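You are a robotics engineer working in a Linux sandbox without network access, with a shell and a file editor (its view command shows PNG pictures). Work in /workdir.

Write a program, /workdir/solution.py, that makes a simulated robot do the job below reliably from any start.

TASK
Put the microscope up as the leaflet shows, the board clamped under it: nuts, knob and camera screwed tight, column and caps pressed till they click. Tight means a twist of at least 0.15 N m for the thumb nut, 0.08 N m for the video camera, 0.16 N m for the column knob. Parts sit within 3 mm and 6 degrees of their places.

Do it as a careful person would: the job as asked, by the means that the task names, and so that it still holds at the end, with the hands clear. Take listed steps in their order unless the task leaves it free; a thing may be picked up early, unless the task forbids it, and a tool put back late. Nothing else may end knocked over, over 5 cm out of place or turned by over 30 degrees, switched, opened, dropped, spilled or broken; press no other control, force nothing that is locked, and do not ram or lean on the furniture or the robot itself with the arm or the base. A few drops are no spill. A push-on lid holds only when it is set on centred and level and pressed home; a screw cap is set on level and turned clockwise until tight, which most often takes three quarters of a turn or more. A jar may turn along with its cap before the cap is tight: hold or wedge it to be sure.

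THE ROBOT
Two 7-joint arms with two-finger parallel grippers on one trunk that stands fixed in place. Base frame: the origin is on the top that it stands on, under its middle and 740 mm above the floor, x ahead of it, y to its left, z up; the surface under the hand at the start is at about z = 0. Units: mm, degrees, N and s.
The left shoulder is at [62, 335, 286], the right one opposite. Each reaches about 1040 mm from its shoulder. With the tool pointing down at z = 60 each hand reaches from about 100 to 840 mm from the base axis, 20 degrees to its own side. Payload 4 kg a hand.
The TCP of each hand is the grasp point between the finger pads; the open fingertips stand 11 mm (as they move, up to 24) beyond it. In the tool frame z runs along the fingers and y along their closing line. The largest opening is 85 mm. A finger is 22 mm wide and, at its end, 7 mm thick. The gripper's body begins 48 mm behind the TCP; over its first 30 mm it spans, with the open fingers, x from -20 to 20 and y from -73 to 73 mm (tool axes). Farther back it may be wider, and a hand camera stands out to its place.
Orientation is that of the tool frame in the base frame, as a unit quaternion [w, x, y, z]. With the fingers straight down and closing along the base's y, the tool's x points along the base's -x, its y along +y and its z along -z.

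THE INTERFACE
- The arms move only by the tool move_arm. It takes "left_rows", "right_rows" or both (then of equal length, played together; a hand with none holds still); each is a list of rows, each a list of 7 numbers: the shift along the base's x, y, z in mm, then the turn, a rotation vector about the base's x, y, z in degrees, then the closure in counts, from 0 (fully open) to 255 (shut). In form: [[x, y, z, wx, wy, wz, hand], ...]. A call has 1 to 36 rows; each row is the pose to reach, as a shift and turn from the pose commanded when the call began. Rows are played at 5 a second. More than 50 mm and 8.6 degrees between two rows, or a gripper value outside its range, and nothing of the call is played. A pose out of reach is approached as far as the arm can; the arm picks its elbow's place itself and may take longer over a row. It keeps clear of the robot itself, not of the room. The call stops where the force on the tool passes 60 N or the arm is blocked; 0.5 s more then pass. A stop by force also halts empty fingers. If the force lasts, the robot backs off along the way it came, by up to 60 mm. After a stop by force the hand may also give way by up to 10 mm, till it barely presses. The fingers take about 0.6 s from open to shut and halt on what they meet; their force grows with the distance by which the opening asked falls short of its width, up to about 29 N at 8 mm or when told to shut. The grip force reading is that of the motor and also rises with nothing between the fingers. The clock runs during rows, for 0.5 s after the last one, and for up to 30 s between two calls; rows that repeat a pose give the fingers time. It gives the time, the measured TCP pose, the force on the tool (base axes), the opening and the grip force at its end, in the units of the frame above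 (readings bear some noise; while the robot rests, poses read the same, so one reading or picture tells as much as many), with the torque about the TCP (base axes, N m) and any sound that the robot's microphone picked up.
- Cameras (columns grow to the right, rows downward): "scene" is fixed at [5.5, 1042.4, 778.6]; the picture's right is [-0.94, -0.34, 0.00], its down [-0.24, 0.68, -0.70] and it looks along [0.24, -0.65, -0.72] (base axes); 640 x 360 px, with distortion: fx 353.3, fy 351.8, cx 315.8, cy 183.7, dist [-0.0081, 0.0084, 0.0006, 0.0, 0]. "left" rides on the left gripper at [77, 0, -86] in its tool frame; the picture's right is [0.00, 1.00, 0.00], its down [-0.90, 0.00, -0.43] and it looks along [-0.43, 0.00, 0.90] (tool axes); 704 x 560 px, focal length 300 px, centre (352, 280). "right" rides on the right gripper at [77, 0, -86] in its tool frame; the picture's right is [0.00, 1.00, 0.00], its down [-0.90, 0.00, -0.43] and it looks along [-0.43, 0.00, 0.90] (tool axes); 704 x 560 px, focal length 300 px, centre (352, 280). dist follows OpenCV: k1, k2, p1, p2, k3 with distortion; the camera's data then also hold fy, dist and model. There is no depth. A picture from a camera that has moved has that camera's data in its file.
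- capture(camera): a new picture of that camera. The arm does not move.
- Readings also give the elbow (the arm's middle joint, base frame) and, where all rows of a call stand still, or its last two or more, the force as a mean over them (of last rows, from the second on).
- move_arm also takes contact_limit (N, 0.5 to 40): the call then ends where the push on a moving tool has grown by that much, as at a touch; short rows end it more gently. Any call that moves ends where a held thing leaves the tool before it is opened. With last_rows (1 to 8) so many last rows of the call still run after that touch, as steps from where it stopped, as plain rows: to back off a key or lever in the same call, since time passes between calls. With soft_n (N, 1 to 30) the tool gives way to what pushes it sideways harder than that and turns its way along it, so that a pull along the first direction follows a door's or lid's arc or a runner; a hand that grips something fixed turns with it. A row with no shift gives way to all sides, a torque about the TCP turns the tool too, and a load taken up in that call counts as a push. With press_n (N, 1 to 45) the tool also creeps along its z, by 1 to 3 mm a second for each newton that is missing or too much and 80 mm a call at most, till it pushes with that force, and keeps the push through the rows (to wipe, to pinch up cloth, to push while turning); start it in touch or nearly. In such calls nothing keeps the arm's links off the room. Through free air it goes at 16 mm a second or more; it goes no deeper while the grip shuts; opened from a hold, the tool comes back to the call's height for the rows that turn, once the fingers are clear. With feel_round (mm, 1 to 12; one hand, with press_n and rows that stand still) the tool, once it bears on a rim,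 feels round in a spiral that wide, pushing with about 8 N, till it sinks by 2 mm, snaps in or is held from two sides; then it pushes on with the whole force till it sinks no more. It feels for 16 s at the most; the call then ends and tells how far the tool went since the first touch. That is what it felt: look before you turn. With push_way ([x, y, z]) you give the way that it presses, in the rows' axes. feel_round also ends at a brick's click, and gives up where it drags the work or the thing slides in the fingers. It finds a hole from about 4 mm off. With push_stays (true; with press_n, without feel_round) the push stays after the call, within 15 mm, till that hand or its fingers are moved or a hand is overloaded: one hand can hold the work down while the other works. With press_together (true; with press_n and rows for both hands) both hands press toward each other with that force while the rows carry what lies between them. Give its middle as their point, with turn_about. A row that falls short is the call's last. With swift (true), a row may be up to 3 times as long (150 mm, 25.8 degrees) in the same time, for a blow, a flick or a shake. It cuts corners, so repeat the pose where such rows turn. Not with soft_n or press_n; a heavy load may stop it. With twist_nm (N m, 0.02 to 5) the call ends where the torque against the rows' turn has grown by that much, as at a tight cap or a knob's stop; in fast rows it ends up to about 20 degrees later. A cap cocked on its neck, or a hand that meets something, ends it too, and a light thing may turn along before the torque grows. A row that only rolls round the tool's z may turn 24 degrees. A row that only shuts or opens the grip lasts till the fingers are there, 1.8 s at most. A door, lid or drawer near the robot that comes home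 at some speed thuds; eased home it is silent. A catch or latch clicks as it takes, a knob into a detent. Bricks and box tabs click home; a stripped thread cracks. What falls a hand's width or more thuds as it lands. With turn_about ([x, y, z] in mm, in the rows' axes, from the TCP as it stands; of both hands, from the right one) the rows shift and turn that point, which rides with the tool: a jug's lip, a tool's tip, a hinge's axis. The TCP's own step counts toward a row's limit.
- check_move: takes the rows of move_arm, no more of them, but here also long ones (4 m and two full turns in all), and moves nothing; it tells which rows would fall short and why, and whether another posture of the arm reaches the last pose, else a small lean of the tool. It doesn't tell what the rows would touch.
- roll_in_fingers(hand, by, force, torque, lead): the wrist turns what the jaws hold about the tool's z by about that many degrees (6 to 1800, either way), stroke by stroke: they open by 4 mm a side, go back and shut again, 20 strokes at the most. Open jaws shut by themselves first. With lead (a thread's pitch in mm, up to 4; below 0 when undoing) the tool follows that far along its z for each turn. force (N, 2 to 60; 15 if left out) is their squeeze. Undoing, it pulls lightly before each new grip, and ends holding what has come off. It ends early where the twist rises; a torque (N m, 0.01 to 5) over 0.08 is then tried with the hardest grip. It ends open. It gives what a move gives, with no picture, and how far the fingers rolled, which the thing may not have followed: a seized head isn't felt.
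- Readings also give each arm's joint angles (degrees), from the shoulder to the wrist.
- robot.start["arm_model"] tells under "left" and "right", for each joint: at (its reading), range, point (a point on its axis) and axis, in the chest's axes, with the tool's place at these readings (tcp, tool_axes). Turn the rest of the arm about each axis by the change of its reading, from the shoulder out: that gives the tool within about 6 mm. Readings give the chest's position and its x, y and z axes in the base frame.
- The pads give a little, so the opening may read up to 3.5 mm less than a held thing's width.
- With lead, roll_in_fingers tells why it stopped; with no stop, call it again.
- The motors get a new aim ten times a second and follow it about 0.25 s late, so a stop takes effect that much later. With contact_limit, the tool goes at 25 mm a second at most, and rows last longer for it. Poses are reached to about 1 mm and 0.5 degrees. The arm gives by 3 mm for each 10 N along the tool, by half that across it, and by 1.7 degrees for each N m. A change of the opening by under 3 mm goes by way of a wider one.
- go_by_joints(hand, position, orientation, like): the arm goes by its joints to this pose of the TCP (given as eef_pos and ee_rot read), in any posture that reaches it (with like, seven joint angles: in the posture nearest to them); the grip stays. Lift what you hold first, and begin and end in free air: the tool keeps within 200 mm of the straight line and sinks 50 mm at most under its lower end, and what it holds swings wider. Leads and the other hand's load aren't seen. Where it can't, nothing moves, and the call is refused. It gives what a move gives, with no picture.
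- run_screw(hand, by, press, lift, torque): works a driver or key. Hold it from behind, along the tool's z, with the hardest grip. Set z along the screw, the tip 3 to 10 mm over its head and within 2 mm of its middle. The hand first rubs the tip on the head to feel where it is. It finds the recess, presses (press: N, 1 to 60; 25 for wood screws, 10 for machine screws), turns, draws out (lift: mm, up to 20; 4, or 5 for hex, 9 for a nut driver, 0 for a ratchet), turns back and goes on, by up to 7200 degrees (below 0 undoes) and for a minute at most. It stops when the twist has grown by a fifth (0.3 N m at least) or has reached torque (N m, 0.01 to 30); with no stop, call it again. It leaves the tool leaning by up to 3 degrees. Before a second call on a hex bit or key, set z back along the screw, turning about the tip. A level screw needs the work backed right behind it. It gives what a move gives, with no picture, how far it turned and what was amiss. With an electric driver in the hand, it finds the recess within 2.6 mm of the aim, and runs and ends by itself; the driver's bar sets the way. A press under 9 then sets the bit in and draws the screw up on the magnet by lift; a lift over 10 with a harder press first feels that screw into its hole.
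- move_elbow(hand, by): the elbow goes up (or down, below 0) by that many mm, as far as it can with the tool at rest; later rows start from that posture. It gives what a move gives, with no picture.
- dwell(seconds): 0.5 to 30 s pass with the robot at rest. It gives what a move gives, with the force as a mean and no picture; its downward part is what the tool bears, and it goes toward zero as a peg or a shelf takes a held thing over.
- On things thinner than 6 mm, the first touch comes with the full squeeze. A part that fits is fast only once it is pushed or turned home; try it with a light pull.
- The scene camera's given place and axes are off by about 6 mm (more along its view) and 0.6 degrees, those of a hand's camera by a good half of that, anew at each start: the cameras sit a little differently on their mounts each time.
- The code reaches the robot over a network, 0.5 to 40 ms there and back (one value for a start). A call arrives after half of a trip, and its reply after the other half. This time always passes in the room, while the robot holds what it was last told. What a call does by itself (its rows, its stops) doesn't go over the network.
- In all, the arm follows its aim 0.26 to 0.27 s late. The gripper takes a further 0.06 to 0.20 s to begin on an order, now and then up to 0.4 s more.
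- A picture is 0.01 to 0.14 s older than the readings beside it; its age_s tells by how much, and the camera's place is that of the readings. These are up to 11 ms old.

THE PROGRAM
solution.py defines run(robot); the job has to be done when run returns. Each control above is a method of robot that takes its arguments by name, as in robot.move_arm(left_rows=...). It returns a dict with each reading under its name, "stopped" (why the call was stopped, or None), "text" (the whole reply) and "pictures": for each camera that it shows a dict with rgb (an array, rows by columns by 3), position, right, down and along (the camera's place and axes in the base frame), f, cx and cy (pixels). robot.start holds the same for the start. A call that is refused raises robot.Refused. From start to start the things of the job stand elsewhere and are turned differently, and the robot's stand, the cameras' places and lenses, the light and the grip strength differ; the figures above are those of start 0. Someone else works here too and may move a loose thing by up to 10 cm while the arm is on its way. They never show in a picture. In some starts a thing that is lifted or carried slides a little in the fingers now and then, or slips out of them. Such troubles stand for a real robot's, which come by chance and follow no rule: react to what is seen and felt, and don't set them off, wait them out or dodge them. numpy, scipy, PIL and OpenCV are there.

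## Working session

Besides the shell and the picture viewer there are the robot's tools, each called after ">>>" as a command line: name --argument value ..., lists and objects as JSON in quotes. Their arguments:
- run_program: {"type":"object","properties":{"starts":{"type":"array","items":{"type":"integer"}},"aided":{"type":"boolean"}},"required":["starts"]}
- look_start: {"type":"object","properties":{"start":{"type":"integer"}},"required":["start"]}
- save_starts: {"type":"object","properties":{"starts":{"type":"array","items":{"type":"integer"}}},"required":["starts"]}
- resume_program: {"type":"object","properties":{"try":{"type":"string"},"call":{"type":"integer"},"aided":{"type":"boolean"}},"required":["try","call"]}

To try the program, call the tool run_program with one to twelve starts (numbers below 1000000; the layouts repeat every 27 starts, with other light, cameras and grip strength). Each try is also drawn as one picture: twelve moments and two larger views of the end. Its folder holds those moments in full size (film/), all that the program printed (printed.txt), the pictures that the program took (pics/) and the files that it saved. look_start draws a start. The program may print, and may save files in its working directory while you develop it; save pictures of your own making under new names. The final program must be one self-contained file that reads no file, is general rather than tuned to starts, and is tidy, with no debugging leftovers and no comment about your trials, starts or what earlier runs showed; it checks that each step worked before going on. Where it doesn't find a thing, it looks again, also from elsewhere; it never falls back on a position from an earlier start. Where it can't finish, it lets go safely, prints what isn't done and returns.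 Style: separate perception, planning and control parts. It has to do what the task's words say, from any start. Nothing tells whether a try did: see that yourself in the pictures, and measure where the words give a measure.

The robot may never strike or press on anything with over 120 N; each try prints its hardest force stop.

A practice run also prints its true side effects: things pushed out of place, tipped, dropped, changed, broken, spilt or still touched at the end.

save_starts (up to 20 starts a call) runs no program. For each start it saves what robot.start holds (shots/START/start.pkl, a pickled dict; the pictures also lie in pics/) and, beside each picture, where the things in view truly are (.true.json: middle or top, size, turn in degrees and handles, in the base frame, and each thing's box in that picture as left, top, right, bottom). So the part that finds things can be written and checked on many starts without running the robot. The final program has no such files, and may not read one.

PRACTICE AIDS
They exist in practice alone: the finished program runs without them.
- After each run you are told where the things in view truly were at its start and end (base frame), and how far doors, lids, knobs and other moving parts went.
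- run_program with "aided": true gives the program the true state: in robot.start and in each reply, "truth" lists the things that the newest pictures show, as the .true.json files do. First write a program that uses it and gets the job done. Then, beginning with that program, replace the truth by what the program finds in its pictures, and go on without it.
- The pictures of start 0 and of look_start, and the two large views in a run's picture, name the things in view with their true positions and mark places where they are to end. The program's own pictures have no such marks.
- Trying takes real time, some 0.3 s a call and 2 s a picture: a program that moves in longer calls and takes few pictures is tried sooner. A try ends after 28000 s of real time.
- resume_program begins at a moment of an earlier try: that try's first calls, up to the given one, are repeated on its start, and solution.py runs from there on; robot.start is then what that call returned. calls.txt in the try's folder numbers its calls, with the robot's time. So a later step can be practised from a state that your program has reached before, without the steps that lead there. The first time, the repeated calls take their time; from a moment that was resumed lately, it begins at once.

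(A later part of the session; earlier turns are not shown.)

```bash
cd /workdir && cat src/23* src/25* src/45*
```

```text
# How far a guess may be off: shifts along a frame's axes, then turns about them.
ON_TABLE = np.array([20.0, 20.0, 0.05, 0.05, 0.05, 20.0])
LEANING = np.array([20.0, 20.0, 1.0, 4.0, 4.0, 20.0])
ANYHOW = np.full(6, 20.0)
CAMERA_SPREAD = np.array([4.0, 4.0, 5.0, 0.4, 0.4, 0.4, 0.7])


def unhidden(points, eye, screens):
    """Which points have none of the screening things between them and the eye."""
    seen = np.ones(len(points), bool)
    for screen in screens:
        rays, way = unit(points[seen] - eye), screen.centre - eye
        if (way @ way - (rays @ way) ** 2 < screen.kind.radius ** 2).any():
            seen[seen] = ~screen.hides(eye, points[seen])
    return seen


def drawn_edges(thing, eye):
    """The samples, in the thing's frame, of the edges that a drawing from the eye would have."""
    points, _, first, second = thing.kind.edges.transpose(1, 0, 2)
    rays = points - carry(inverse(thing.pose), eye)
    one, other = np.sum(rays * first, 1) < 0, np.sum(rays * second, 1) < 0
    return thing.kind.edges[(one != other) | (one & other & (np.sum(first * second, 1) < 0.8))]


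def outline(things, view, screens=(), spacing=2.5):
    """Points on the things' edges that the view shows, and the edges' directions there."""
    edges = [(thing.pose, drawn_edges(thing, view.eye)) for thing in things]
    points = np.concatenate([carry(pose, own[:, 0]) for pose, own in edges])
    ways = np.concatenate([own[:, 1] @ pose[:3, :3].T for pose, own in edges])
    kept = np.flatnonzero(view.shows(points))
    kept = kept[unhidden(points[kept], view.eye, [*things, *screens])]
    kept = kept[thinned(view.project(points[kept]), spacing)]
    return points[kept], ways[kept]


def edge_offsets(things, view, reach, screens):
    """Seeks the picture's edge within so many pixels of each point of the outline.

    Gives the points, the pixels that each crosses its edge by for a mm's shift along each axis,
    how many pixels it should cross, and a weight."""
    points, ways = outline(things, view, screens)
    if not len(points):
        return points, points, np.zeros(0), np.zeros(0)
    pixels = view.project(points)
    along = unit(view.project(points + 0.1 * ways) - pixels)
    across, steps = along[:, ::-1] * (1, -1), np.arange(-reach - 1, reach + 1.1, 0.5)
    lines = pixels[:, None] + steps[:, None] * across[:, None]
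    profiles = np.sqrt(np.mean([cv2.remap(view.rgb, np.float32(lines + k * along[:, None]), None,
                                          cv2.INTER_LINEAR) for k in (-1, 0, 1)], 0, np.float32) + 4)
    slopes = cv2.GaussianBlur(length(profiles[:, 2:] - profiles[:, :-2]), (5, 1), 1)
    before, middle, after, steps = slopes[:, :-2], slopes[:, 1:-1], slopes[:, 2:], steps[2:-2]
    peaks = (middle > before) & (middle >= after)
    best = np.arange(len(points)), (peaks * middle * np.exp(-1.5 * (steps / reach) ** 2)).argmax(1)
    before, middle, after = before[best], middle[best], after[best]
    finer = np.clip(0.25 * (before - after) / np.minimum(before - 2 * middle + after, -1e-6), -1, 1)
    rates = np.sum((view.project(points[:, None] + 0.1 * np.eye(3)) - pixels[:, None])
                   * across[:, None], 2) / 0.1
    return points, rates, steps[best[1]] + finer, peaks[best] * np.minimum(middle / 0.6, 1) ** 2


def motion_rates(points, rates, frame):
    """How many pixels the points cross their edges by for each unit of a step in a frame."""
    turning = np.radians(np.cross(points - frame[:3, 3], rates))
    return np.c_[rates @ frame[:3, :3], turning @ frame[:3, :3]]


def robust_step(rows, offsets, weights, gone, spread, reach):
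    """The step that best explains the offsets; stray ones count for little."""
    stiffness, trust = 3.0 / spread ** 2, weights
    for _ in range(5):
        step = np.linalg.solve(rows.T @ (rows * trust[:, None]) + np.diag(stiffness),
                               rows.T @ (trust * offsets) - stiffness * gone)
        trust = weights / (1 + ((offsets - rows @ step) * 3.5 / reach) ** 2) ** 2
    return step


def fit(things, views, spread, reaches, frame=None, screens=()):
    """Moves the things as one body until their edges lie on those of the pictures."""
    frame = shift(*things[0].centre) if frame is None else frame
    guesses, gone = [thing.pose for thing in things], np.zeros(6)
    for reach in reaches:
        found = [edge_offsets(things, view, reach, screens) for view in views]
        points, rates, offsets, weights = (np.concatenate(part) for part in zip(*found))
        rows = motion_rates(points, rates, frame @ shift(*gone[:3]))
        gone += robust_step(rows, offsets, weights, gone, spread, reach)
        for thing, guess in zip(things, guesses):
            thing.pose = moved(frame, gone) @ inverse(frame) @ guess


def calibrate(camera, views, things):
    """Finds how a camera sits on its mount, from things on the table that its views show."""
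    things = [Thing(thing.kind, thing.pose) for thing in things
              if sum(view.shows(thing.centre) for view in views) >= 3]
    if len(things) < 2:
        return
    spread = np.concatenate([CAMERA_SPREAD] + [ON_TABLE] * len(things))
    for reach in (9, 6, 4, 3, 2, 2):
        found = []
        for (k, thing), view in itertools.product(enumerate(things), views):
            if view.shows(thing.centre):
                points, rates, offsets, weights = edge_offsets([thing], view, reach, ())
                rows, axis = np.zeros((len(points), len(spread))), view.pose[:3, 2]
                rows[:, :6] = -motion_rates(points, rates, view.pose)
                rows[:, 6] = -(rates @ axis) * ((points - view.eye) @ axis) / 100
                rows[:, 7 + 6 * k:13 + 6 * k] = motion_rates(points, rates, shift(*thing.centre))
                found.append((rows, offsets, weights))
        gone = np.r_[camera.error, np.zeros(6 * len(things))]
        step = robust_step(*(np.concatenate(part) for part in zip(*found)), gone, spread, reach)
        camera.error = camera.error + step[:7]
        for view in views:
            view.apply_calibration()
        for thing, own in zip(things, step[7:].reshape(-1, 6)):
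            thing.pose = shift(*own[:3]) @ turned_about(thing.centre, own[3:]) @ thing.pose
    camera.calibrated = True


def some_of(indices, count):
    return indices[np.linspace(0, len(indices) - 1, min(count, len(indices))).astype(int)]


class Pattern:
    """What is seen of a thing from one place: points on its edges and faces, in its own frame."""

    def __init__(self, thing, eye, count, screens=()):
        edges = drawn_edges(thing, eye)
        edges = edges[some_of(np.arange(len(edges)), 2 * count)]
        own = np.flatnonzero(unhidden(carry(thing.pose, edges[:, 0]), eye, [thing]))
        bare = own[unhidden(carry(thing.pose, edges[own, 0]), eye, screens)]
        self.edges, self.share = edges[some_of(bare, count)], len(bare) / max(len(own), 1)
        points, normals, colours = thing.kind.skin
        facing = np.sum(unit(carry(inverse(thing.pose), eye) - points) * normals, 1)
        inner = np.flatnonzero((facing > 0.3) & thing.kind.off_edges)
        inner = some_of(inner, 2 * count)
        inner = some_of(inner[unhidden(carry(thing.pose, points[inner]), eye, [thing, *screens])], count)
        self.spots = points[inner]
        self.bounds = np.array([COLOURS[colour] for colour in colours[inner]]).reshape(-1, 2, 3)

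    def match(self, poses, view, wary=True):
        """For each pose, how well the view agrees (0 to 1) and what share of the thing it shows.

        If wary, nothing that looks like the table counts."""
        pixels = view.project(carry(poses, self.edges[:, 0]))
        along = unit(view.project(carry(poses, self.edges[:, 0] + self.edges[:, 1])) - pixels)
        found, shown = view.at(view.edges, pixels) / 127, view.at(view.free, pixels)
        alike = (found[..., 0] * (along[..., 1] ** 2 - along[..., 0] ** 2)
                 - found[..., 1] * 2 * along[..., 0] * along[..., 1])
        edges = np.sum(shown * np.clip(alike, 0, 1) ** 2, -1) / (shown.sum(-1) + 1)
        pixels = view.project(carry(poses, self.spots))
        right = has_colour(view.colours_at(pixels), self.bounds) & ~(wary & view.at(view.table, pixels))
        free = view.at(view.free, pixels)
        colours = np.sum(free * right, -1) / (free.sum(-1) + 0.5)
        return edges * colours, self.share * shown.sum(-1) / max(len(self.edges), 1)

    def merit(self, poses, view):
        agreement, share = self.match(poses, view)
        return agreement * np.minimum(share / 0.7, 1.0)


def edge_pixels(view, region):
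    """Pixels on the ridges of edges, each twice: with either normal and the colour on that side."""
    rows, columns = np.nonzero(view.ridges & region & (view.free > 0))
    pixels, found = np.c_[columns, rows], view.edges[rows, columns].astype(float)
    normals = spin(heading(found) / 2)[:, :2, 0]
    pixels, normals = np.vstack([pixels, pixels]), np.vstack([normals, -normals])
    return [np.float32(part) for part in (pixels, normals, view.colours_at(pixels + 2.2 * normals))]


def anchors(thing, count):
    """Places round a resting thing's outline from above: a point, the way inward and the colour."""
    eye = thing.centre + 1e5 * Z
    points, ways, first, second = (thing.kind.edges @ thing.pose[:3, :3].T).transpose(1, 0, 2)
    points = points + thing.pose[:3, 3]
    rim = np.flatnonzero(((first[:, 2] > 0.05) != (second[:, 2] > 0.05)) & (np.abs(ways[:, 2]) < 0.2))
    rim = rim[unhidden(points[rim], eye, [thing])]
    inward = unit(np.cross(ways[rim], Z))
    inward *= -np.sign(np.sum(inward * (first + second)[rim], 1))[:, None]
    outer = unhidden((points[rim] - 2 * inward) * (1, 1, 0), eye, [thing])
    chosen = some_of(np.flatnonzero(outer)[np.argsort(heading(points[rim][outer] - thing.centre))],
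                     count + 1)[:count]
    nearest = cKDTree(thing.points).query(points[rim][chosen] + 2 * inward[chosen])[1]
    return list(zip(points[rim][chosen], inward[chosen], thing.kind.skin[2][nearest]))


def apart(poses, merits, kind, count):
    """The indices of the best poses that differ from each other by more than a fit would mend."""
    places, left, chosen = carry(poses, [kind.centre])[:, 0], merits.copy(), []
    while len(chosen) < count and left.max(initial=0) > 0.1:
        chosen.append(left.argmax())
        alike = (poses[chosen[-1]] @ kind.likenesses)[:, :3, :3].reshape(-1, 9)
        aligned = (poses[:, :3, :3].reshape(-1, 9) @ alike.T).max(1) > 2.7
        left[aligned & (length(places - places[chosen[-1]]) < 10)] = 0
    return chosen


def better_half(marks):
    marks = np.sort(marks)
    return marks[(len(marks) - 1) // 2:].sum() / (len(marks) // 2 + 1.2)


def agreement(thing, views, screens=()):
    """How well the better half of the views that show a thing agree with it; None without any."""
    marks = []
    for view in views:
        if view.shows(thing.points[::7]).mean() > 0.3:
            mark, share = Pattern(thing, view.eye, 80, screens).match(thing.pose, view)
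            if share > 0.35:
                marks.append(mark)
    return better_half(marks) if marks else None


def overlap(one, other, filled=True):
    """Whether two things, their holes filled or not, would take up much of the same space."""
    if length(one.centre - other.centre) > one.kind.radius + other.kind.radius:
        return False
    for a, b in ((one, other), (other, one)):
        points = carry(inverse(b.pose) @ a.pose, a.kind.skin[0][::3] - a.kind.skin[1][::3])
        inside = [solid.depth_of(points, filled) > 1 for solid in b.kind.solids]
        if np.any(inside, 0).mean() > 0.12:
            return True
    return False


class Finder:
    """Finds things that lie on the table, wherever the views show them."""

    def __init__(self, views, table, anywhere=False):
        self.views, self.table, self.ridges = views, table, []
        for view in views:
            by_table = cv2.dilate(view.table.view(np.uint8), np.ones((61, 61))) > 0
            self.ridges.append(edge_pixels(view, by_table | anywhere))

    def pass_over(self, thing):
        """Leaves a thing's own edges out of further searches."""
        for k, (view, ridge) in enumerate(zip(self.views, self.ridges)):
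            kept = view.at(view.mask_of(carry(thing.pose, thing.kind.corners), 3), ridge[0]) == 0
            self.ridges[k] = [part[kept] for part in ridge]

    def guesses_in(self, view, ridge, resting, marks, pattern):
        """The poses in which one of the marks on a thing's outline falls on an edge of its colour."""
        pixels, normals, colours = ridge
        poses = []
        for point, inward, colour in marks:
            kept = has_colour(colours, np.array(COLOURS[colour]))
            places = view.on_level(pixels[kept], point[2])
            along = view.on_level(pixels[kept] + normals[kept, ::-1] * (1, -1), point[2]) - places
            kept = (length(places - view.eye) < 2 * view.eye[2]) & (self.table.depth_of(places) > -30)
            turned = spin(heading(along[kept]) - 90 - heading(inward))
            turned[:, :3, 3] = places[kept]
            poses.append(turned @ (shift(*-point) @ resting.pose))
        poses = np.concatenate(poses)
        for spots in (slice(0, None, 9), slice(4, None, 5)):
            pixels = view.project(carry(poses, pattern.spots[spots]))
            right = has_colour(view.colours_at(pixels), pattern.bounds[spots]) & ~view.at(view.table, pixels)
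            free = view.at(view.free, pixels)
            poses = poses[np.sum(right * free, 1) > 0.6 * free.sum(1)]
        return poses[apart(poses, pattern.merit(poses, view), resting.kind, 5)]

    def guesses(self, resting):
        """Poses of a thing that rests in one way, with the merit of each in all the views."""
        marks, pattern = anchors(resting, 8), Pattern(resting, resting.centre + 1e5 * Z, 36)
        poses = np.concatenate([self.guesses_in(view, ridge, resting, marks, pattern)
                                for view, ridge in zip(self.views, self.ridges)])
        matches = np.array([pattern.match(poses, view) for view in self.views])
        return poses, np.array([better_half(marks[shares > 0.5]) for marks, shares in matches.T])

    def candidates(self, kind, count, known, rests):
        """Roughly placed things of a kind where none of the known ones is, the likeliest first."""
        found = [self.guesses(Thing(kind, rest)) for rest in rests]
        poses, merits = (np.concatenate(part) for part in zip(*found))
        things = [Thing(kind, pose) for pose in poses[apart(poses, merits, kind, 3 * count)]]
        return [thing for thing in things if not any(overlap(thing, other) for other in known)][:count]

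    def find(self, kind, count, known, rests=None):
        """The best things of a kind with their agreements."""
        marks, chosen = {}, []
        for thing in self.candidates(kind, 4 * count, known, rests or kind.usual_rests):
            views = best_views(thing, self.views, 7)
            fit([thing], views, ON_TABLE, (30, 15, 6, 3) if kind is LEAFLET else (6, 3), screens=known)
            if kind.found_lying:
                fit([thing], views, LEANING, (3, 2), screens=known)
            marks[thing] = agreement(thing, views, known) or 0.0
        for thing in sorted(marks, key=marks.get, reverse=True):
            if not any(overlap(thing, other) for other in known + chosen):
                chosen.append(thing)
        return [(thing, marks[thing]) for thing in chosen]


def best_views(thing, views, count):
    """The nearest views that show most of a thing."""
    points = thing.points[::7]
    showing = [view for view in views if view.shows(points).mean() > 0.4]
    return sorted(showing or views, key=lambda view: length(view.eye - thing.centre))[:count]


CONVINCING = 0.4


def find_kit(views, table):
    """All that is laid out, as far as the hand cameras' views show it; calibrates those cameras."""
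    sets = {camera: [view for view in views if view.camera is camera]
            for camera in dict.fromkeys(view.camera for view in views)}
    for camera, own in sets.items():
        finder, landmarks = Finder(own, table), []
        for kind in (FOOT, STAGE, BRACKET, LENS_ARM, BOARD, VIDEO, SPACER, NUT):
            landmarks += [thing for thing, mark in finder.find(kind, LAID_OUT[kind], landmarks)[:LAID_OUT[kind]]
                          if mark > 0.6 * CONVINCING]
        calibrate(camera, own, landmarks)
    finder, things = Finder([view for view in views if view.camera.calibrated] or views, table), []
    for kind, count in LAID_OUT.items():
        found = finder.find(kind, count, things)
        for thing in [thing for thing, mark in found[:count] if mark > CONVINCING]:
            things.append(thing)
            if kind is not FULL_RACK:
                finder.pass_over(thing)
    for camera, own in sets.items():
        calibrate(camera, own, [thing for thing in things
                                if thing.kind is not LEAFLET and not thing.kind.found_lying])
    return things


def find_clutter(views, table, things):
    """Points on whatever else stands on the table: the space through which no view sees it."""
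    cells = lattice(*(np.arange(low, high, 8.0) for low, high in zip(table.low + 20, table.high - 10)))
    cells = cells @ table.axes.T
    known = np.concatenate([thing.points for thing in things])
    cells = cells[cKDTree(known[known[:, 2] < 110, :2]).query(cells[:, :2])[0] > 22]
    cells = cells[np.sum([view.shows(cells) for view in views], 0) > 1]
    bare = [cv2.dilate(view.table.view(np.uint8), np.ones((9, 9))) & view.free for view in views]
    layers = []
    for height in np.arange(14, 280, 10.0):
        cells[:, 2] = height
        cells = cells[~np.any([view.at(mask, view.project(cells)) for view, mask in zip(views, bare)], 0)]
        layers.append(cells.copy())
    return np.concatenate(layers)


def close_in(arm, tool, width):
    """Moves the open fingers round a part and shuts them; whether they have hold of it."""
    arm.glide(tool @ shift(z=-STAND_OFF + 8))
    arm.glide(tool @ shift(z=-4), WALK, contact_limit=TOUCH)
    if not arm.stopped:
        arm.settle(tool @ shift(z=-4), 0.5)
        arm.glide(tool, CREEP, contact_limit=TOUCH)
    return gap(arm.pose, tool)[0] < 2.5 and arm.shut_on(width)


def withdraw(arm, opening):
    """Lets go and draws the fingers back along their length."""
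    arm.open_to(opening)
    arm.glide(arm.pose @ shift(z=-STAND_OFF), 8.0)


def lift_out(arm, travel):
    """Lifts what the hand holds clear of its berth."""
    top = shift(z=travel + HOVER) @ arm.pose
    for _ in range(3):
        arm.glide(top, WALK, contact_limit=9.0)
        if not arm.stopped:
            return
    raise Trouble(f"the {arm.part.kind.name} doesn't come free")


def lower_into(arm, seat, travel, feel):
    """Lowers the tool to its seat, giving way sideways. Gives the height at which it ends.

    With feel, a part that bears on a rim is rubbed round on it to find the hole."""
    def height():
        return arm.pose[2, 3] - seat[2, 3]

    arm.glide(shift(z=travel + 20) @ seat)
    arm.glide(shift(z=travel + 5) @ seat, WALK, contact_limit=TOUCH)
    if not arm.stopped:
        arm.settle(shift(z=travel + 5) @ seat)
    hanging, tries = arm.force, 8
    for level, pace in ((travel - 6, CREEP), (6, WALK), (-6, CREEP)):
        while height() > level + 2 and tries:
            give = np.clip(0.15 * (arm.force - hanging)[:2], -1, 1) * bool(arm.stopped)
            before = height()
            arm.glide(shift(*give, level - before) @ arm.pose, CREEP if arm.stopped else pace,
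                      contact_limit=TOUCH)
            tries -= 1
            if arm.clicked or arm.stopped and (height() < SEATED or not feel):
                return height()
            if arm.stopped and before - height() < 1:
                on_rim = height() > max(travel - 16, travel / 2)
                arm.press(FEELING, **{"feel_round": 4} if on_rim else {})
                arm.ease()
                if arm.clicked or height() < SEATED or before - height() < 1.5:
                    return height()
    return height()


def press_home(arm):
    """Presses harder and harder until the part clicks; whether it did."""
    for force in (16.0, 24.0, 34.0):
        if not arm.clicked:
            arm.press(force, 8)
    return arm.clicked


def holds_fast(arm):
    """Whether what the fingers hold stands a light pull."""
    seat = arm.pose
    arm.rise(4.0, 0.6, contact_limit=TOUCH + 1)
    fast = bool(arm.stopped)
    arm.glide(seat, CREEP)
    return fast


def start_thread(arm, axis, stroke, thread):
    """Turns a part on to its thread. Gives the turns made, or zero if it hasn't caught.

    On a loose counterpart it is pressed level before and after, since a pull would tell nothing."""
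    push = max(4.0, thread.press / 2)
    if thread.press:
        arm.press(push)
    turned = -arm.swing(axis, -stroke, twist_nm=thread.twist_after(0), **pressing(push))
    if thread.press:
        arm.press(thread.press)
    arm.ease()
    return turned / 360 if turned > stroke / 2 and (thread.press or holds_fast(arm)) else 0.0


def screw_down(arm, axis, tool, stance, width, thread, turns):
    """Turns a part on, stroke by stroke, until it has stood the twist twice in a row.

    Gives whether it did, and the turns that the part has made in all."""
    most, stops, push = max(turns, thread.turns) + 2, 0, pressing(thread.press)
    while stops < 2 and turns < most and arm.shut_on(width):
        if thread.press:
            arm.press(thread.press)
        stroke = stance.stroke / (2 if stops else 1)
        turns -= arm.swing(axis, -stroke, thread.depth_after(stroke / 360),
                           twist_nm=thread.twist_after(turns), **push) / 360
        stops = stops + 1 if "torque" in arm.stopped else 0
        if stops == 2:
            arm.swing(axis, -REBOUND, **push)
        elif arm.stopped and not stops:
            most = turns
        if thread.press:
            arm.ease()
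        arm.open_to(stance.opening)
        start = shift(z=-thread.depth_after(turns)) @ tool
        arm.swing(axis, heading((start @ inverse(arm.pose))[:3, 0]), arm.pose[2, 3] - start[2, 3])
        arm.settle(start, 0.6)
    return stops == 2 and turns > thread.turns - 1.2, turns


def let_down(arm):
    """Lowers what the hand holds until it touches something, and lets go."""
    for _ in range(5):
        arm.rise(-100.0, WALK, contact_limit=TOUCH)
        if arm.stopped:
            break
    withdraw(arm, arm.opening + 16)
```

```bash
cd /workdir && cat src/10* src/40*
```

```text
# ======================================================================================
# The kit: shapes of the parts and the leaflet's steps
# ======================================================================================

@dataclass(frozen=True, eq=False)
class Grip:
    """Two opposite faces by which a part can be held; they face along the y of the frame."""
    frame: np.ndarray
    width: float
    breadth: float
    low: float
    high: float
    cost: float = 0.0


ACROSS_X, ACROSS_Y = spin(90), np.eye(4)


def by_ends(height, breadth):
    """The grip on a part's top and bottom, for when it has fallen on its side."""
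    return Grip(shift(z=height / 2) @ spin(90, 0), height, breadth, -breadth / 2, breadth / 2, 1.0)


@dataclass(eq=False)
class Kind:
    """A sort of thing. Its frame has z up and the origin at the bottom, as it sits when fitted."""
    name: str
    solids: list
    grips: tuple = ()
    symmetry: int = 1               # how many turns about z leave it the same
    finger_floor: float = 1.0       # when it is in its place, fingertips stay above this height
    found_at: float = 0.0           # the height of the stand on which it is laid out
    found_lying: bool = False
    reversible: bool = False        # whether it is the same upside down
    wobble: float = 1.0             # how many times more than other parts it can lean in its place

    @cached_property
    def corners(self):
        return np.concatenate([solid.rings.reshape(-1, 3) for solid in self.solids])

    @cached_property
    def centre(self):
        """The centre of gravity."""
        low, high = self.corners.min(0), self.corners.max(0)
        points = low + (high - low) * lattice(*[np.arange(0.02, 1, 0.04)] * 3)
        return points[self.contains(points)].mean(0)

    @cached_property
    def radius(self):
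        return length(self.corners - self.centre).max()

    @cached_property
    def likenesses(self):
        return spin(np.arange(self.symmetry) * 360 / self.symmetry)

    def contains(self, points, without=None):
        return np.any([np.zeros(len(points), bool)]
                      + [solid.depth_of(points) > 0 for solid in self.solids
                         if solid is not without], 0)

    @cached_property
    def edges(self):
        """Samples along the edges: each a point, the edge's direction and its faces' normals."""
        spacing, samples = max(1.2, self.radius / 40), []
        for solid in self.solids:
            start, end, first, second = solid.edges.transpose(1, 0, 2)
            counts = np.maximum(1, np.round(length(end - start) / spacing).astype(int))
            share = np.concatenate([(np.arange(count) + 0.5) / count for count in counts])
            start, end, first, second = np.repeat(solid.edges, counts, 0).transpose(1, 0, 2)
            points = start + (end - start) * share[:, None]
            outer, one, other = (self.contains(points + 0.15 * way, without=solid)
                                 for way in (first + second, first - second, second - first))
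            real = np.where(outer, one != other, ~one & ~other)
            samples.append(np.stack([points, unit(end - start), first, second], 1)[real])
        return np.concatenate(samples)

    @cached_property
    def skin(self):
        """Points on the outer surface, their normals and their colours."""
        spacing = np.clip(self.radius / 25, 2.5, 8.0)
        patches = [solid.skin(spacing) for solid in self.solids]
        points, normals = (np.concatenate(part) for part in zip(*patches))
        colours = np.repeat([solid.colour for solid in self.solids], [len(p) for p, _ in patches])
        bare = np.flatnonzero(~self.contains(points + 0.1 * normals))
        kept = bare[thinned(points[bare] + 0.4 * spacing * normals[bare], 0.7 * spacing)]
        return points[kept], normals[kept], colours[kept]

    @cached_property
    def skin_tree(self):
        return cKDTree(self.skin[0])

    @cached_property
    def off_edges(self):
        """Which points of the skin lie far enough from the sharp edges to show their colour."""
        sharp = np.sum(self.edges[:, 2] * self.edges[:, 3], 1) < 0.8
        return cKDTree(self.edges[sharp, 0]).query(self.skin[0])[0] > max(1.5, self.radius / 40)

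    @cached_property
    def rests(self):
        """The different poses in which it can lie on a level surface at height zero."""
        hull, rests = ConvexHull(self.corners), []
        for corners, plane in zip(self.corners[hull.simplices], hull.equations):
            down, sides = plane[:3], np.roll(corners, -1, 0) - corners
            inward = unit(np.cross(sides, self.centre - corners)) @ down
            alike = self.likenesses[:, :3, :3] @ -down
            if self.reversible and down[2] > 0.9:
                continue
            if ((inward.min() > -0.02 or inward.max() < 0.02)
                    and all(angle_between(alike, rest[2, :3]).min() > 12 for rest in rests)):
                axis = unit(np.cross(down, -Z)) if abs(down[2]) < 0.9999 else X
                rests.append(shift(z=-plane[3]) @ turn(axis * angle_between(down, -Z)))
        return rests

    @cached_property
    def usual_rests(self):
        if self.found_lying:
            return [shift(z=height) @ rest for rest in self.rests if abs(rest[2, 1]) > 0.95
                    for height in {0.0, self.found_at}]
        return [shift(z=self.found_at)]


ROUND = 24


def sleeve(colour, height, width=36, x=0.0, holes=()):
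    """A block that slides over the column."""
    return box(colour, width, 28, 0, height, x=x, corner=3,
               holes=[box(colour, 24.6, 16.6, 0, height), *holes])


def socket(width, depth, low, high, x, y):
    """A socket with a chamfered mouth for a bar of the given section."""
    hole = tapered("pale", [(low, width + 0.6, depth + 0.6), (high - 3, width + 0.6, depth + 0.6),
                            (high, width + 4, depth + 4)], x, y)
    return box("pale", width + 8.8, depth + 8.8, low, high, x, y, holes=[hole])


def ring_on_sleeve(name, colour, height, outside, inside, thickness):
    solids = [sleeve(colour, height), box(colour, 18, 56 - inside / 2 - 2, 0, thickness,
                                          y=-41 + inside / 4),
              disc(colour, outside, 0, thickness, y=-70,
                   holes=[disc(colour, inside, 0, thickness, y=-70)])]
    link = 56 - outside / 2
    return Kind(name, solids, (Grip(shift(y=-14 - link / 2) @ ACROSS_X, 18, link - 4, 0, thickness),
                               Grip(ACROSS_X, 36, 22, 0, height), by_ends(height, 28),
                               Grip(ACROSS_Y, 28, 30, thickness + 1, height, 1.0)))


def screen_solids(low):
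    return [box("dark", 40, 10, low, low + 16), box("dark", 128, 14, low + 16, low + 96),
            box("glass", 116, 0.4, low + 22, low + 90, y=-7)]


BOTH = (1, -1)
FOOT = Kind("foot", [
    box("pale", 200, 150, 2, 14, corner=10), socket(24, 16, 14, 38.5, 0, 55),
    *(socket(12, 12, 14, 30.5, 85 * side, -15) for side in BOTH),
    *(lathe("metal", [(14, 6), (38.5, 6), (40, 4)], shift(42 * side, -15)) for side in BOTH),
    *(disc("metal", 5.5, 14, 22.5, 72.5 * side, -57) for side in BOTH)])
STAGE = Kind("stage plate", [
    box("blue", 116, 54, 0, 8, holes=[disc("blue", 7.2, 0, 8, 42 * side) for side in BOTH]),
    *(box("blue", width, depth, 8, high, x * right, y * back) for right in BOTH for back in BOTH
      for width, depth, high, x, y in ((24, 2.5, 12, 44, 10), (2, 8, 11, 27.6, 12.5),
                                       (8.6, 2, 11, 22.3, 15.5)))],
    (Grip(ACROSS_Y, 54, 60, 0, 8), Grip(ACROSS_Y, 54, 116, 0, 8, 2.0),
     *(Grip(shift(44 * side), 22.5, 24, 8, 12, 5.0) for side in BOTH),
     Grip(ACROSS_X, 57.2, 33, 8, 11, 6.0)), symmetry=2)
BOARD = Kind("logic board", [
    box("green", 52, 28, 0, 4), box("metal", 16, 15.6, 4, 5, -11, 4.2)],
    (Grip(ACROSS_Y, 28, 22, 0, 4),), finger_floor=0.4, found_at=12)
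CLAMP = Kind("board clamp", [
    box("red", 26, 16, 0, 10, holes=[disc("red", 7.3, 0, 10)]), box("red", 7, 8, 4.5, 10, -16.5)],
    (Grip(ACROSS_Y, 16, 26, 0, 10), Grip(shift(-3.5) @ ACROSS_X, 33, 8, 4.5, 10, 2.0),
     by_ends(10, 16)), finger_floor=4.3)
NUT = Kind("thumb nut", [
    disc("brass", 14, 0, 3), disc("brass", 24.3, 3, 12.5, holes=[disc("brass", 6, 3, 12.5)])],
    (Grip(ACROSS_Y, 24.3, 2, 3, 12.5), by_ends(12.5, 12)), symmetry=ROUND, finger_floor=2.5)
CAP = Kind("dimmer cap", [disc("dark", 21.6, 0, 15), disc("orange", 16.5, 15, 16)],
           (Grip(ACROSS_Y, 21.6, 2, 0, 15), by_ends(16, 14)), symmetry=ROUND, finger_floor=3.5)
COLUMN = Kind("column", [
    tapered("metal", [(0, 21, 13), (2, 24, 16), (149.5, 24, 16), (153, 19.6, 11.6)]),
    box("metal", 36, 15.8, 24.3, 30), disc("metal", 7.8, 153, 162)],
    (Grip(ACROSS_X, 24, 16, 45, 120), Grip(ACROSS_Y, 16, 24, 60, 140)), symmetry=2, finger_floor=32,
    found_lying=True)
SPACER = Kind("column spacer", [sleeve("red", 24)],
              (Grip(ACROSS_X, 36, 22, 0, 24), Grip(ACROSS_Y, 28, 30, 0, 24), by_ends(24, 28)),
              symmetry=2, finger_floor=3, reversible=True)
RING_LIGHT = ring_on_sleeve("ring light", "cream", 24, 58, 38, 10)
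LENS_ARM = ring_on_sleeve("lens arm", "dark", 30, 46, 30.6, 14)
BRACKET = Kind("screen bracket", [sleeve("grey", 20, 134, 49, [box("grey", 41, 10.8, 0, 20, 88)])],
               (Grip(shift(40), 28, 110, 0, 20), by_ends(20, 28)), finger_floor=3, reversible=True)
KNOB = Kind("column knob", [disc("dark", 19.5, 0, 11), disc("dark", 31.5, 11, 23)],
            (Grip(ACROSS_Y, 31.7, 2, 11, 23), by_ends(23, 16)), symmetry=ROUND, finger_floor=8)
LENS = Kind("zoom lens", [
    disc("dark", 30, 0, 32), disc("dark", 40, 32, 70.5), disc("metal", 24, 70.5, 75.7),
    disc("glass", 17.5, 75.7, 76)], 
    (Grip(ACROSS_Y, 40, 2, 33, 70), Grip(ACROSS_Y, 30, 2, 1, 31, 2.0), by_ends(76, 20)),
    symmetry=ROUND, finger_floor=36)
VIDEO = Kind("video camera", [
    disc("metal", 38, 0, 5), disc("blue", 40.5, 5, 40), disc("dark", 28, 40, 40.3)],
    (Grip(ACROSS_Y, 41.4, 2, 5, 39), by_ends(40.3, 30)), symmetry=ROUND, finger_floor=10)
SCREEN = Kind("screen", screen_solids(0), (Grip(ACROSS_Y, 14, 128, 20, 96),), finger_floor=25)
LAMP_HEAD = shift(-11.3, 0, 68.5) @ spin(-120, 1)
LAMP = Kind("side lamp", [
    tapered("dark", [(0, 10, 10), (1.5, 12, 12), (38, 12, 12)]), disc("metal", 4.8, 38, 58.5),
    rod("metal", (0, 0, 58), (-6.6, 0, 68.4), 4.8),
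    lathe("metal", [(0, 9), (5, 18), (20, 18)], LAMP_HEAD)],
    (Grip(ACROSS_X, 12, 12, 19, 38), Grip(ACROSS_Y, 12, 12, 19, 38),
     *(Grip(LAMP_HEAD @ spin(roll), 18, 2, 5, 20, 4.0) for roll in (0, -20, 20, 90))),
    finger_floor=19, found_at=4, found_lying=True, wobble=1.7)

RACK_SOCKETS = (-110, -170)
RACK = Kind("rack", [box("pale", 270, 55, 0, 4.5, x=-65, corner=5), box("pale", 51, 21, 4.5, 22),
                     *(socket(12, 12, 4.5, 20.5, x, 0) for x in RACK_SOCKETS)])
LAMP_SOCKETS = {FOOT: [(85 * side, -15, 14) for side in BOTH],
                RACK: [(x, 0, 4.5) for x in RACK_SOCKETS]}
SCREEN_IN_RACK = shift(z=7)
FULL_RACK = Kind("screen in its rack", RACK.solids + screen_solids(SCREEN_IN_RACK[2, 3]))
BOARD_STAND = Kind("board stand", [box("pale", 70, 50, 0, 4, corner=5),
                                   box("pale", 36, 16, 4, 12)])
LEAFLET = Kind("leaflet", [
    box("paper", 420, 192, 0, 3, y=96),
    Solid("paper", [(z, rectangle(420, 3)) for z in (0, 304)], shift(0, 2, 1) @ spin(-30, 0))])
ROBOT_STAND = Kind("robot's stand", [
    disc("grey", 98, 0, 87), box("dark", 190, 47, 87, 106, x=-20),
    rod("grey", (-5, 0, 100), (-185, 0, 770), 42),
    *(disc("pale", 98, 0, 335, 60, 330 * side) for side in BOTH)])

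COMES_WITH = {FULL_RACK: [(RACK, np.eye(4)), (SCREEN, SCREEN_IN_RACK)],
              BOARD: [(BOARD, np.eye(4)), (BOARD_STAND, shift(z=-BOARD.found_at))]}
LAID_OUT = {LEAFLET: 2, FOOT: 1, FULL_RACK: 1, STAGE: 1, COLUMN: 1, BRACKET: 1, RING_LIGHT: 1,
            LENS_ARM: 1, BOARD: 1, LENS: 1, VIDEO: 1, LAMP: 2, SPACER: 2, CLAMP: 2, KNOB: 1,
            NUT: 2, CAP: 2}


@dataclass(frozen=True)
class Thread:
    run: float              # how far the part sinks from the thread's start until it is tight
    turns: float
    twist: float            # N m, what counts as tight
    press: float = 0.0      # N, to wedge a counterpart that would otherwise turn along

    def depth_after(self, turns):
        return self.run * min(turns / self.turns, 1.0)

    def twist_after(self, turns):
        """The twist at which to stop, with a margin that shrinks as the thread runs out."""
        return self.twist * float(np.interp(turns - self.turns, (-1.5, -0.4, 1.0), (1.8, 1.4, 1.07)))


@dataclass(frozen=True, eq=False)
class Step:
    """A part goes straight down into a place on its host."""
    name: str
    kind: Kind
    host: Kind
    place: np.ndarray       # in the host's frame; for a screwed part, the start of its thread
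    travel: float           # from where part and host can first meet down to the place
    clicks: bool = False
    thread: Thread = None


def on_column(name, kind, height):
    return [Step(name, kind, COLUMN, shift(z=height), 162 - height)]


def pair(kind, x, y, z, travel, **fastening):
    return [Step(f"{side} {kind.name}", kind, FOOT, shift(sign * x, y, z) @ spin(90 - 90 * sign),
                 travel, **fastening) for side, sign in (("right", 1), ("left", -1))]


# The leaflet's order; the steps within one phase don't depend on each other.
PHASES = [
    [Step("stage plate", STAGE, FOOT, shift(0, -15, 14), 26)],
    [Step("logic board", BOARD, STAGE, shift(z=8), 3)],
    pair(CLAMP, 42, -15, 22, 18),
    pair(NUT, 42, -15, 38, 2, thread=Thread(6, 6, 0.15)),
    pair(CAP, 72.5, -57, 14, 9, clicks=True),
    [Step("column", COLUMN, FOOT, shift(0, 55, 14), 24.5, clicks=True)],
    on_column("lower spacer", SPACER, 30),
    on_column("ring light", RING_LIGHT, 54),
    on_column("lens arm", LENS_ARM, 78),
    on_column("upper spacer", SPACER, 108),
    on_column("screen bracket", BRACKET, 132),
    [Step("column knob", KNOB, COLUMN, shift(z=159.5), 2.5, thread=Thread(7, 6, 0.16))],
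    [Step("zoom lens", LENS, LENS_ARM, shift(0, -70, -18), 32)],
    [Step("video camera", VIDEO, LENS, shift(z=74.5), 1.5, thread=Thread(3.5, 2.85, 0.08, press=16))],
    [*pair(LAMP, 85, -15, 14, 16.5), Step("screen", SCREEN, BRACKET, shift(88, 0, 4), 16)],
]


# ======================================================================================
# Control
# ======================================================================================

TOUCH = 3.5                 # N, the push that counts as a touch
CREEP, WALK = 1.2, 4.0      # mm in a row
FEELING = 8.0               # N, the push while a part feels for its hole
SEATED = 2.0                # a part that stops within this of its place has arrived
REBOUND = 10.0              # how far the hand swings back after a stop by twist
SHUT = 255


class Trouble(Exception):
    """Something went wrong that a new try may mend."""


class Refusal(Trouble):
    """The robot wouldn't make a move."""


class NoWay(Trouble):
    """A step can't be done as things stand."""


class Moved(Trouble):
    """Something has to be planned anew, as it stands differently than it was seen."""


class DeadEnd(Exception):
    """The job can't be finished."""


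class Lost(Trouble):
    """A part isn't where it was thought to be."""

    def __init__(self, part, message):
        super().__init__(message)
        self.part = part


class Arm:
    """One arm and its gripper. Every motion is reckoned from the pose that was last read."""

    def __init__(self, robot, hand):
        self.robot, self.hand, self.closure = robot, hand, 0
        self.part, self.grasp, self.clicked = None, None, False
        self.note(robot.start)

    def note(self, reply):
        read = {name: np.array(reply[f"{self.hand}_{name}"], float)
                for name in ("eef_pos", "ee_rot", "joint angles", "force", "opening")}
        self.pose = shift(*read["eef_pos"])
        self.pose[:3, :3] = Rotation.from_quat(np.roll(read["ee_rot"], -1)).as_matrix()
        self.joints, self.force = read["joint angles"], read["force"]
        self.opening = float(np.clip(read["opening"], 0, WIDE_OPEN))
        self.stopped, self.heard = reply.get("stopped") or "", str(reply.get("heard") or "")

    def call(self, control, **arguments):
        try:
            self.note(control(**arguments))
        except self.robot.Refused as refusal:
            raise Refusal(f"a move of the {self.hand} arm was refused: {refusal}") from None
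        if "snap" in self.heard or "click" in self.heard or "pop" in self.heard:
            self.clicked = not self.heard.rstrip("']. ").endswith("pop")
        if self.part:
            self.part.pose = self.pose @ inverse(self.grasp.tool)
            if self.opening < 0.4 * self.grasp.width:
                part, self.part = self.part, None
                raise Lost(part, f"the {part.kind.name} slipped out of the fingers")

    def play(self, targets, **options):
        """Moves through tool poses, one for each row."""
        targets = np.array(targets)
        rows = np.c_[targets[:, :3, 3] - self.pose[:3, 3], turn_vector(targets @ inverse(self.pose))]
        rows = [[*row, self.closure] for row in rows.round(3).tolist()]
        self.call(self.robot.move_arm, **{f"{self.hand}_rows": rows}, **options)

    def toward(self, target, share):
        """The pose that lies a share of the straight way to a target."""
        way, swing = (target - self.pose)[:3, 3], turn_vector(target @ inverse(self.pose))
        return shift(*share * way) @ turned_about(self.pose[:3, 3], share * swing) @ self.pose

    def glide(self, target, pace=20.0, **options):
        """Moves in a straight line, by about so many mm in a row."""
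        distance, angle = gap(self.pose, target)
        count = int(np.clip(np.ceil(max(distance / pace, angle / 6.0)), 1, 36))
        self.play([self.toward(target, (row + 1) / count) for row in range(count)], **options)

    def rise(self, by, pace=20.0, **options):
        self.glide(shift(z=by) @ self.pose, pace, **options)

    def settle(self, target, within=0.35):
        """Takes out what the joints' friction has left of the way to a pose."""
        for leeway in np.linspace(within, 2 * within, 8):
            if length((target - self.pose)[:3, 3] * (1, 1, 0.4)) < leeway > gap(self.pose, target)[1]:
                return
            self.play([self.toward(target, 0.65)])

    def reach(self, joints):
        """Goes to a posture by the joints; where that is refused, along the same way by rows."""
        tool = chain(self.hand, joints)[2]
        orientation = np.roll(Rotation.from_matrix(tool[:3, :3]).as_quat(), 1)
        try:
            self.call(self.robot.go_by_joints, hand=self.hand, like=joints.tolist(),
                      position=tool[:3, 3].tolist(), orientation=orientation.tolist())
        except Refusal:
            if is_flipped(joints) != is_flipped(self.joints):
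                return False
            tools = chain(self.hand, between(self.joints, joints, 2.0))[2]
            for first in range(1, len(tools), 36):
                self.play(tools[first:first + 36])
                if self.stopped or gap(self.pose, tools[first:first + 36][-1])[0] > 10:
                    return False
        return not self.stopped

    def follow(self, route):
        """Goes from posture to posture, and a little way back where it can't go on."""
        for joints in route:
            start = self.pose
            if not self.reach(joints):
                self.glide(self.toward(start, min(1.0, 30 / max(*gap(self.pose, start), 1))))
                return False
        return True

    def swing(self, axis, angle, sink=0.0, **options):
        """Turns anticlockwise round the z axis of a frame; gives the angle that was reached."""
        start = inverse(axis) @ self.pose
        shares = np.linspace(0, 1, int(abs(angle) / 8.4) + 2)[1:]
        self.play([axis @ shift(z=-sink * share) @ spin(angle * share) @ start for share in shares],
                  **options)
        return heading((inverse(axis) @ self.pose @ inverse(start))[:3, 0])

    def press(self, force, rows=6, **options):
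        self.play([self.pose] * rows, **pressing(force), **options)

    def ease(self):
        """Takes a push off, so that the hand doesn't spring forward as it opens."""
        self.press(1.0)

    def open_to(self, opening):
        self.part, self.closure = None, int(np.clip(3 * (WIDE_OPEN - opening), 0, SHUT))
        self.play([self.pose])

    def shut_on(self, width):
        """Shuts the fingers; whether they hold something of that width."""
        self.closure = SHUT
        self.play([self.pose])
        if self.opening > width + 1:
            self.play([self.pose] * 3)
        return -5.0 < self.opening - width < 2.5


def pressing(force):
    return {"press_n": force, "push_way": [0, 0, -1]} if force else {}


class Body:
    """Both arms and the cameras, and the room that they move in. One arm works at a time."""

    def __init__(self, robot):
        self.robot = robot
        self.arms = {hand: Arm(robot, hand) for hand in HANDS}
        self.cameras = {name: Camera() for name in ("scene", *HANDS)}
        self.first_views = [self.view_of(name, picture)
                            for name, picture in robot.start["pictures"].items()]
        self.room = Room(Table(self.first_views), [Thing(ROBOT_STAND, np.eye(4))])

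    def view_of(self, name, picture):
        camera = self.cameras[name]
        view = view_without_robot(picture, camera, self.arms.values(), self.arms.get(name))
        if camera.table_colour is None:
            camera.table_colour = table_colour_in([view])
        view.find_table()
        return view

    def look(self, arm):
        return self.view_of(arm.hand, self.robot.capture(camera=arm.hand)["pictures"][arm.hand])

    def obstacles(self, arm):
        return Obstacles(self.room, arm.hand, self.arms[OTHER[arm.hand]].joints, [arm.part])

    def travel(self, arm, joints):
        """Goes to a posture, by other routes if one fails; whether it got there."""
        load, obstacles = NO_LOAD, self.obstacles(arm)
        if arm.part:
            points = carry(inverse(arm.grasp.tool), arm.part.kind.skin[0])
            load = np.insert(points[thinned(points, 12.0)], 3, 8.0, axis=1)
        for skipped in (0, 4, 8):
            route = Router(obstacles, arm.joints, joints, arm.opening, load).route(skipped)
            if route is not None and arm.follow(route):
                return True
        return False

    def go(self, arm, tool, like):
        """Brings the tool to a pose, in the posture nearest to the given one."""
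        if not self.travel(arm, posture(arm.hand, tool, is_flipped(like))):
            raise Trouble(f"the {arm.hand} arm has no clear way")

    def stand_off(self, arm, tool, stance):
        """Brings the empty hand before a pose, its fingers wide open if there is room for that."""
        tool = tool @ shift(z=-STAND_OFF)
        roomy = self.obstacles(arm).room_for_hand(np.array([arm.pose, tool]), WIDE_OPEN).min() > 6
        arm.open_to(WIDE_OPEN if roomy else min(arm.opening, stance.opening))
        self.go(arm, tool, stance.joints)

    def has_room(self, arm, joints):
        """Which of some postures an arm can take with ample room round it."""
        room = Obstacles(self.room, arm.hand, without=[arm.part]).room_for_arm(joints, WIDE_OPEN)
        return (room > 16) & (slack(joints).min(-1) > 0)

    def visit(self, arm, joints):
        """Goes to a posture if there is room for it; whether it did."""
        return self.has_room(arm, joints[None])[0] and self.travel(arm, joints)

    def is_parked(self, arm):
        return length(chain(arm.hand, PARKED)[2][:, :3, 3] - arm.pose[:3, 3]).min() < 20

    def park(self, arm):
        if not (self.is_parked(arm) or any(self.visit(arm, joints) for joints in PARKED)):
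            raise Trouble(f"the {arm.hand} arm can't get out of the way")

    def use(self, hand):
        self.park(self.arms[OTHER[hand]])
        return self.arms[hand]

    def tolls(self):
        """The cost of using each hand."""
        return {hand: 0.5 * self.is_parked(arm) + 6.0 * (not self.cameras[hand].calibrated)
                for hand, arm in self.arms.items()}
```

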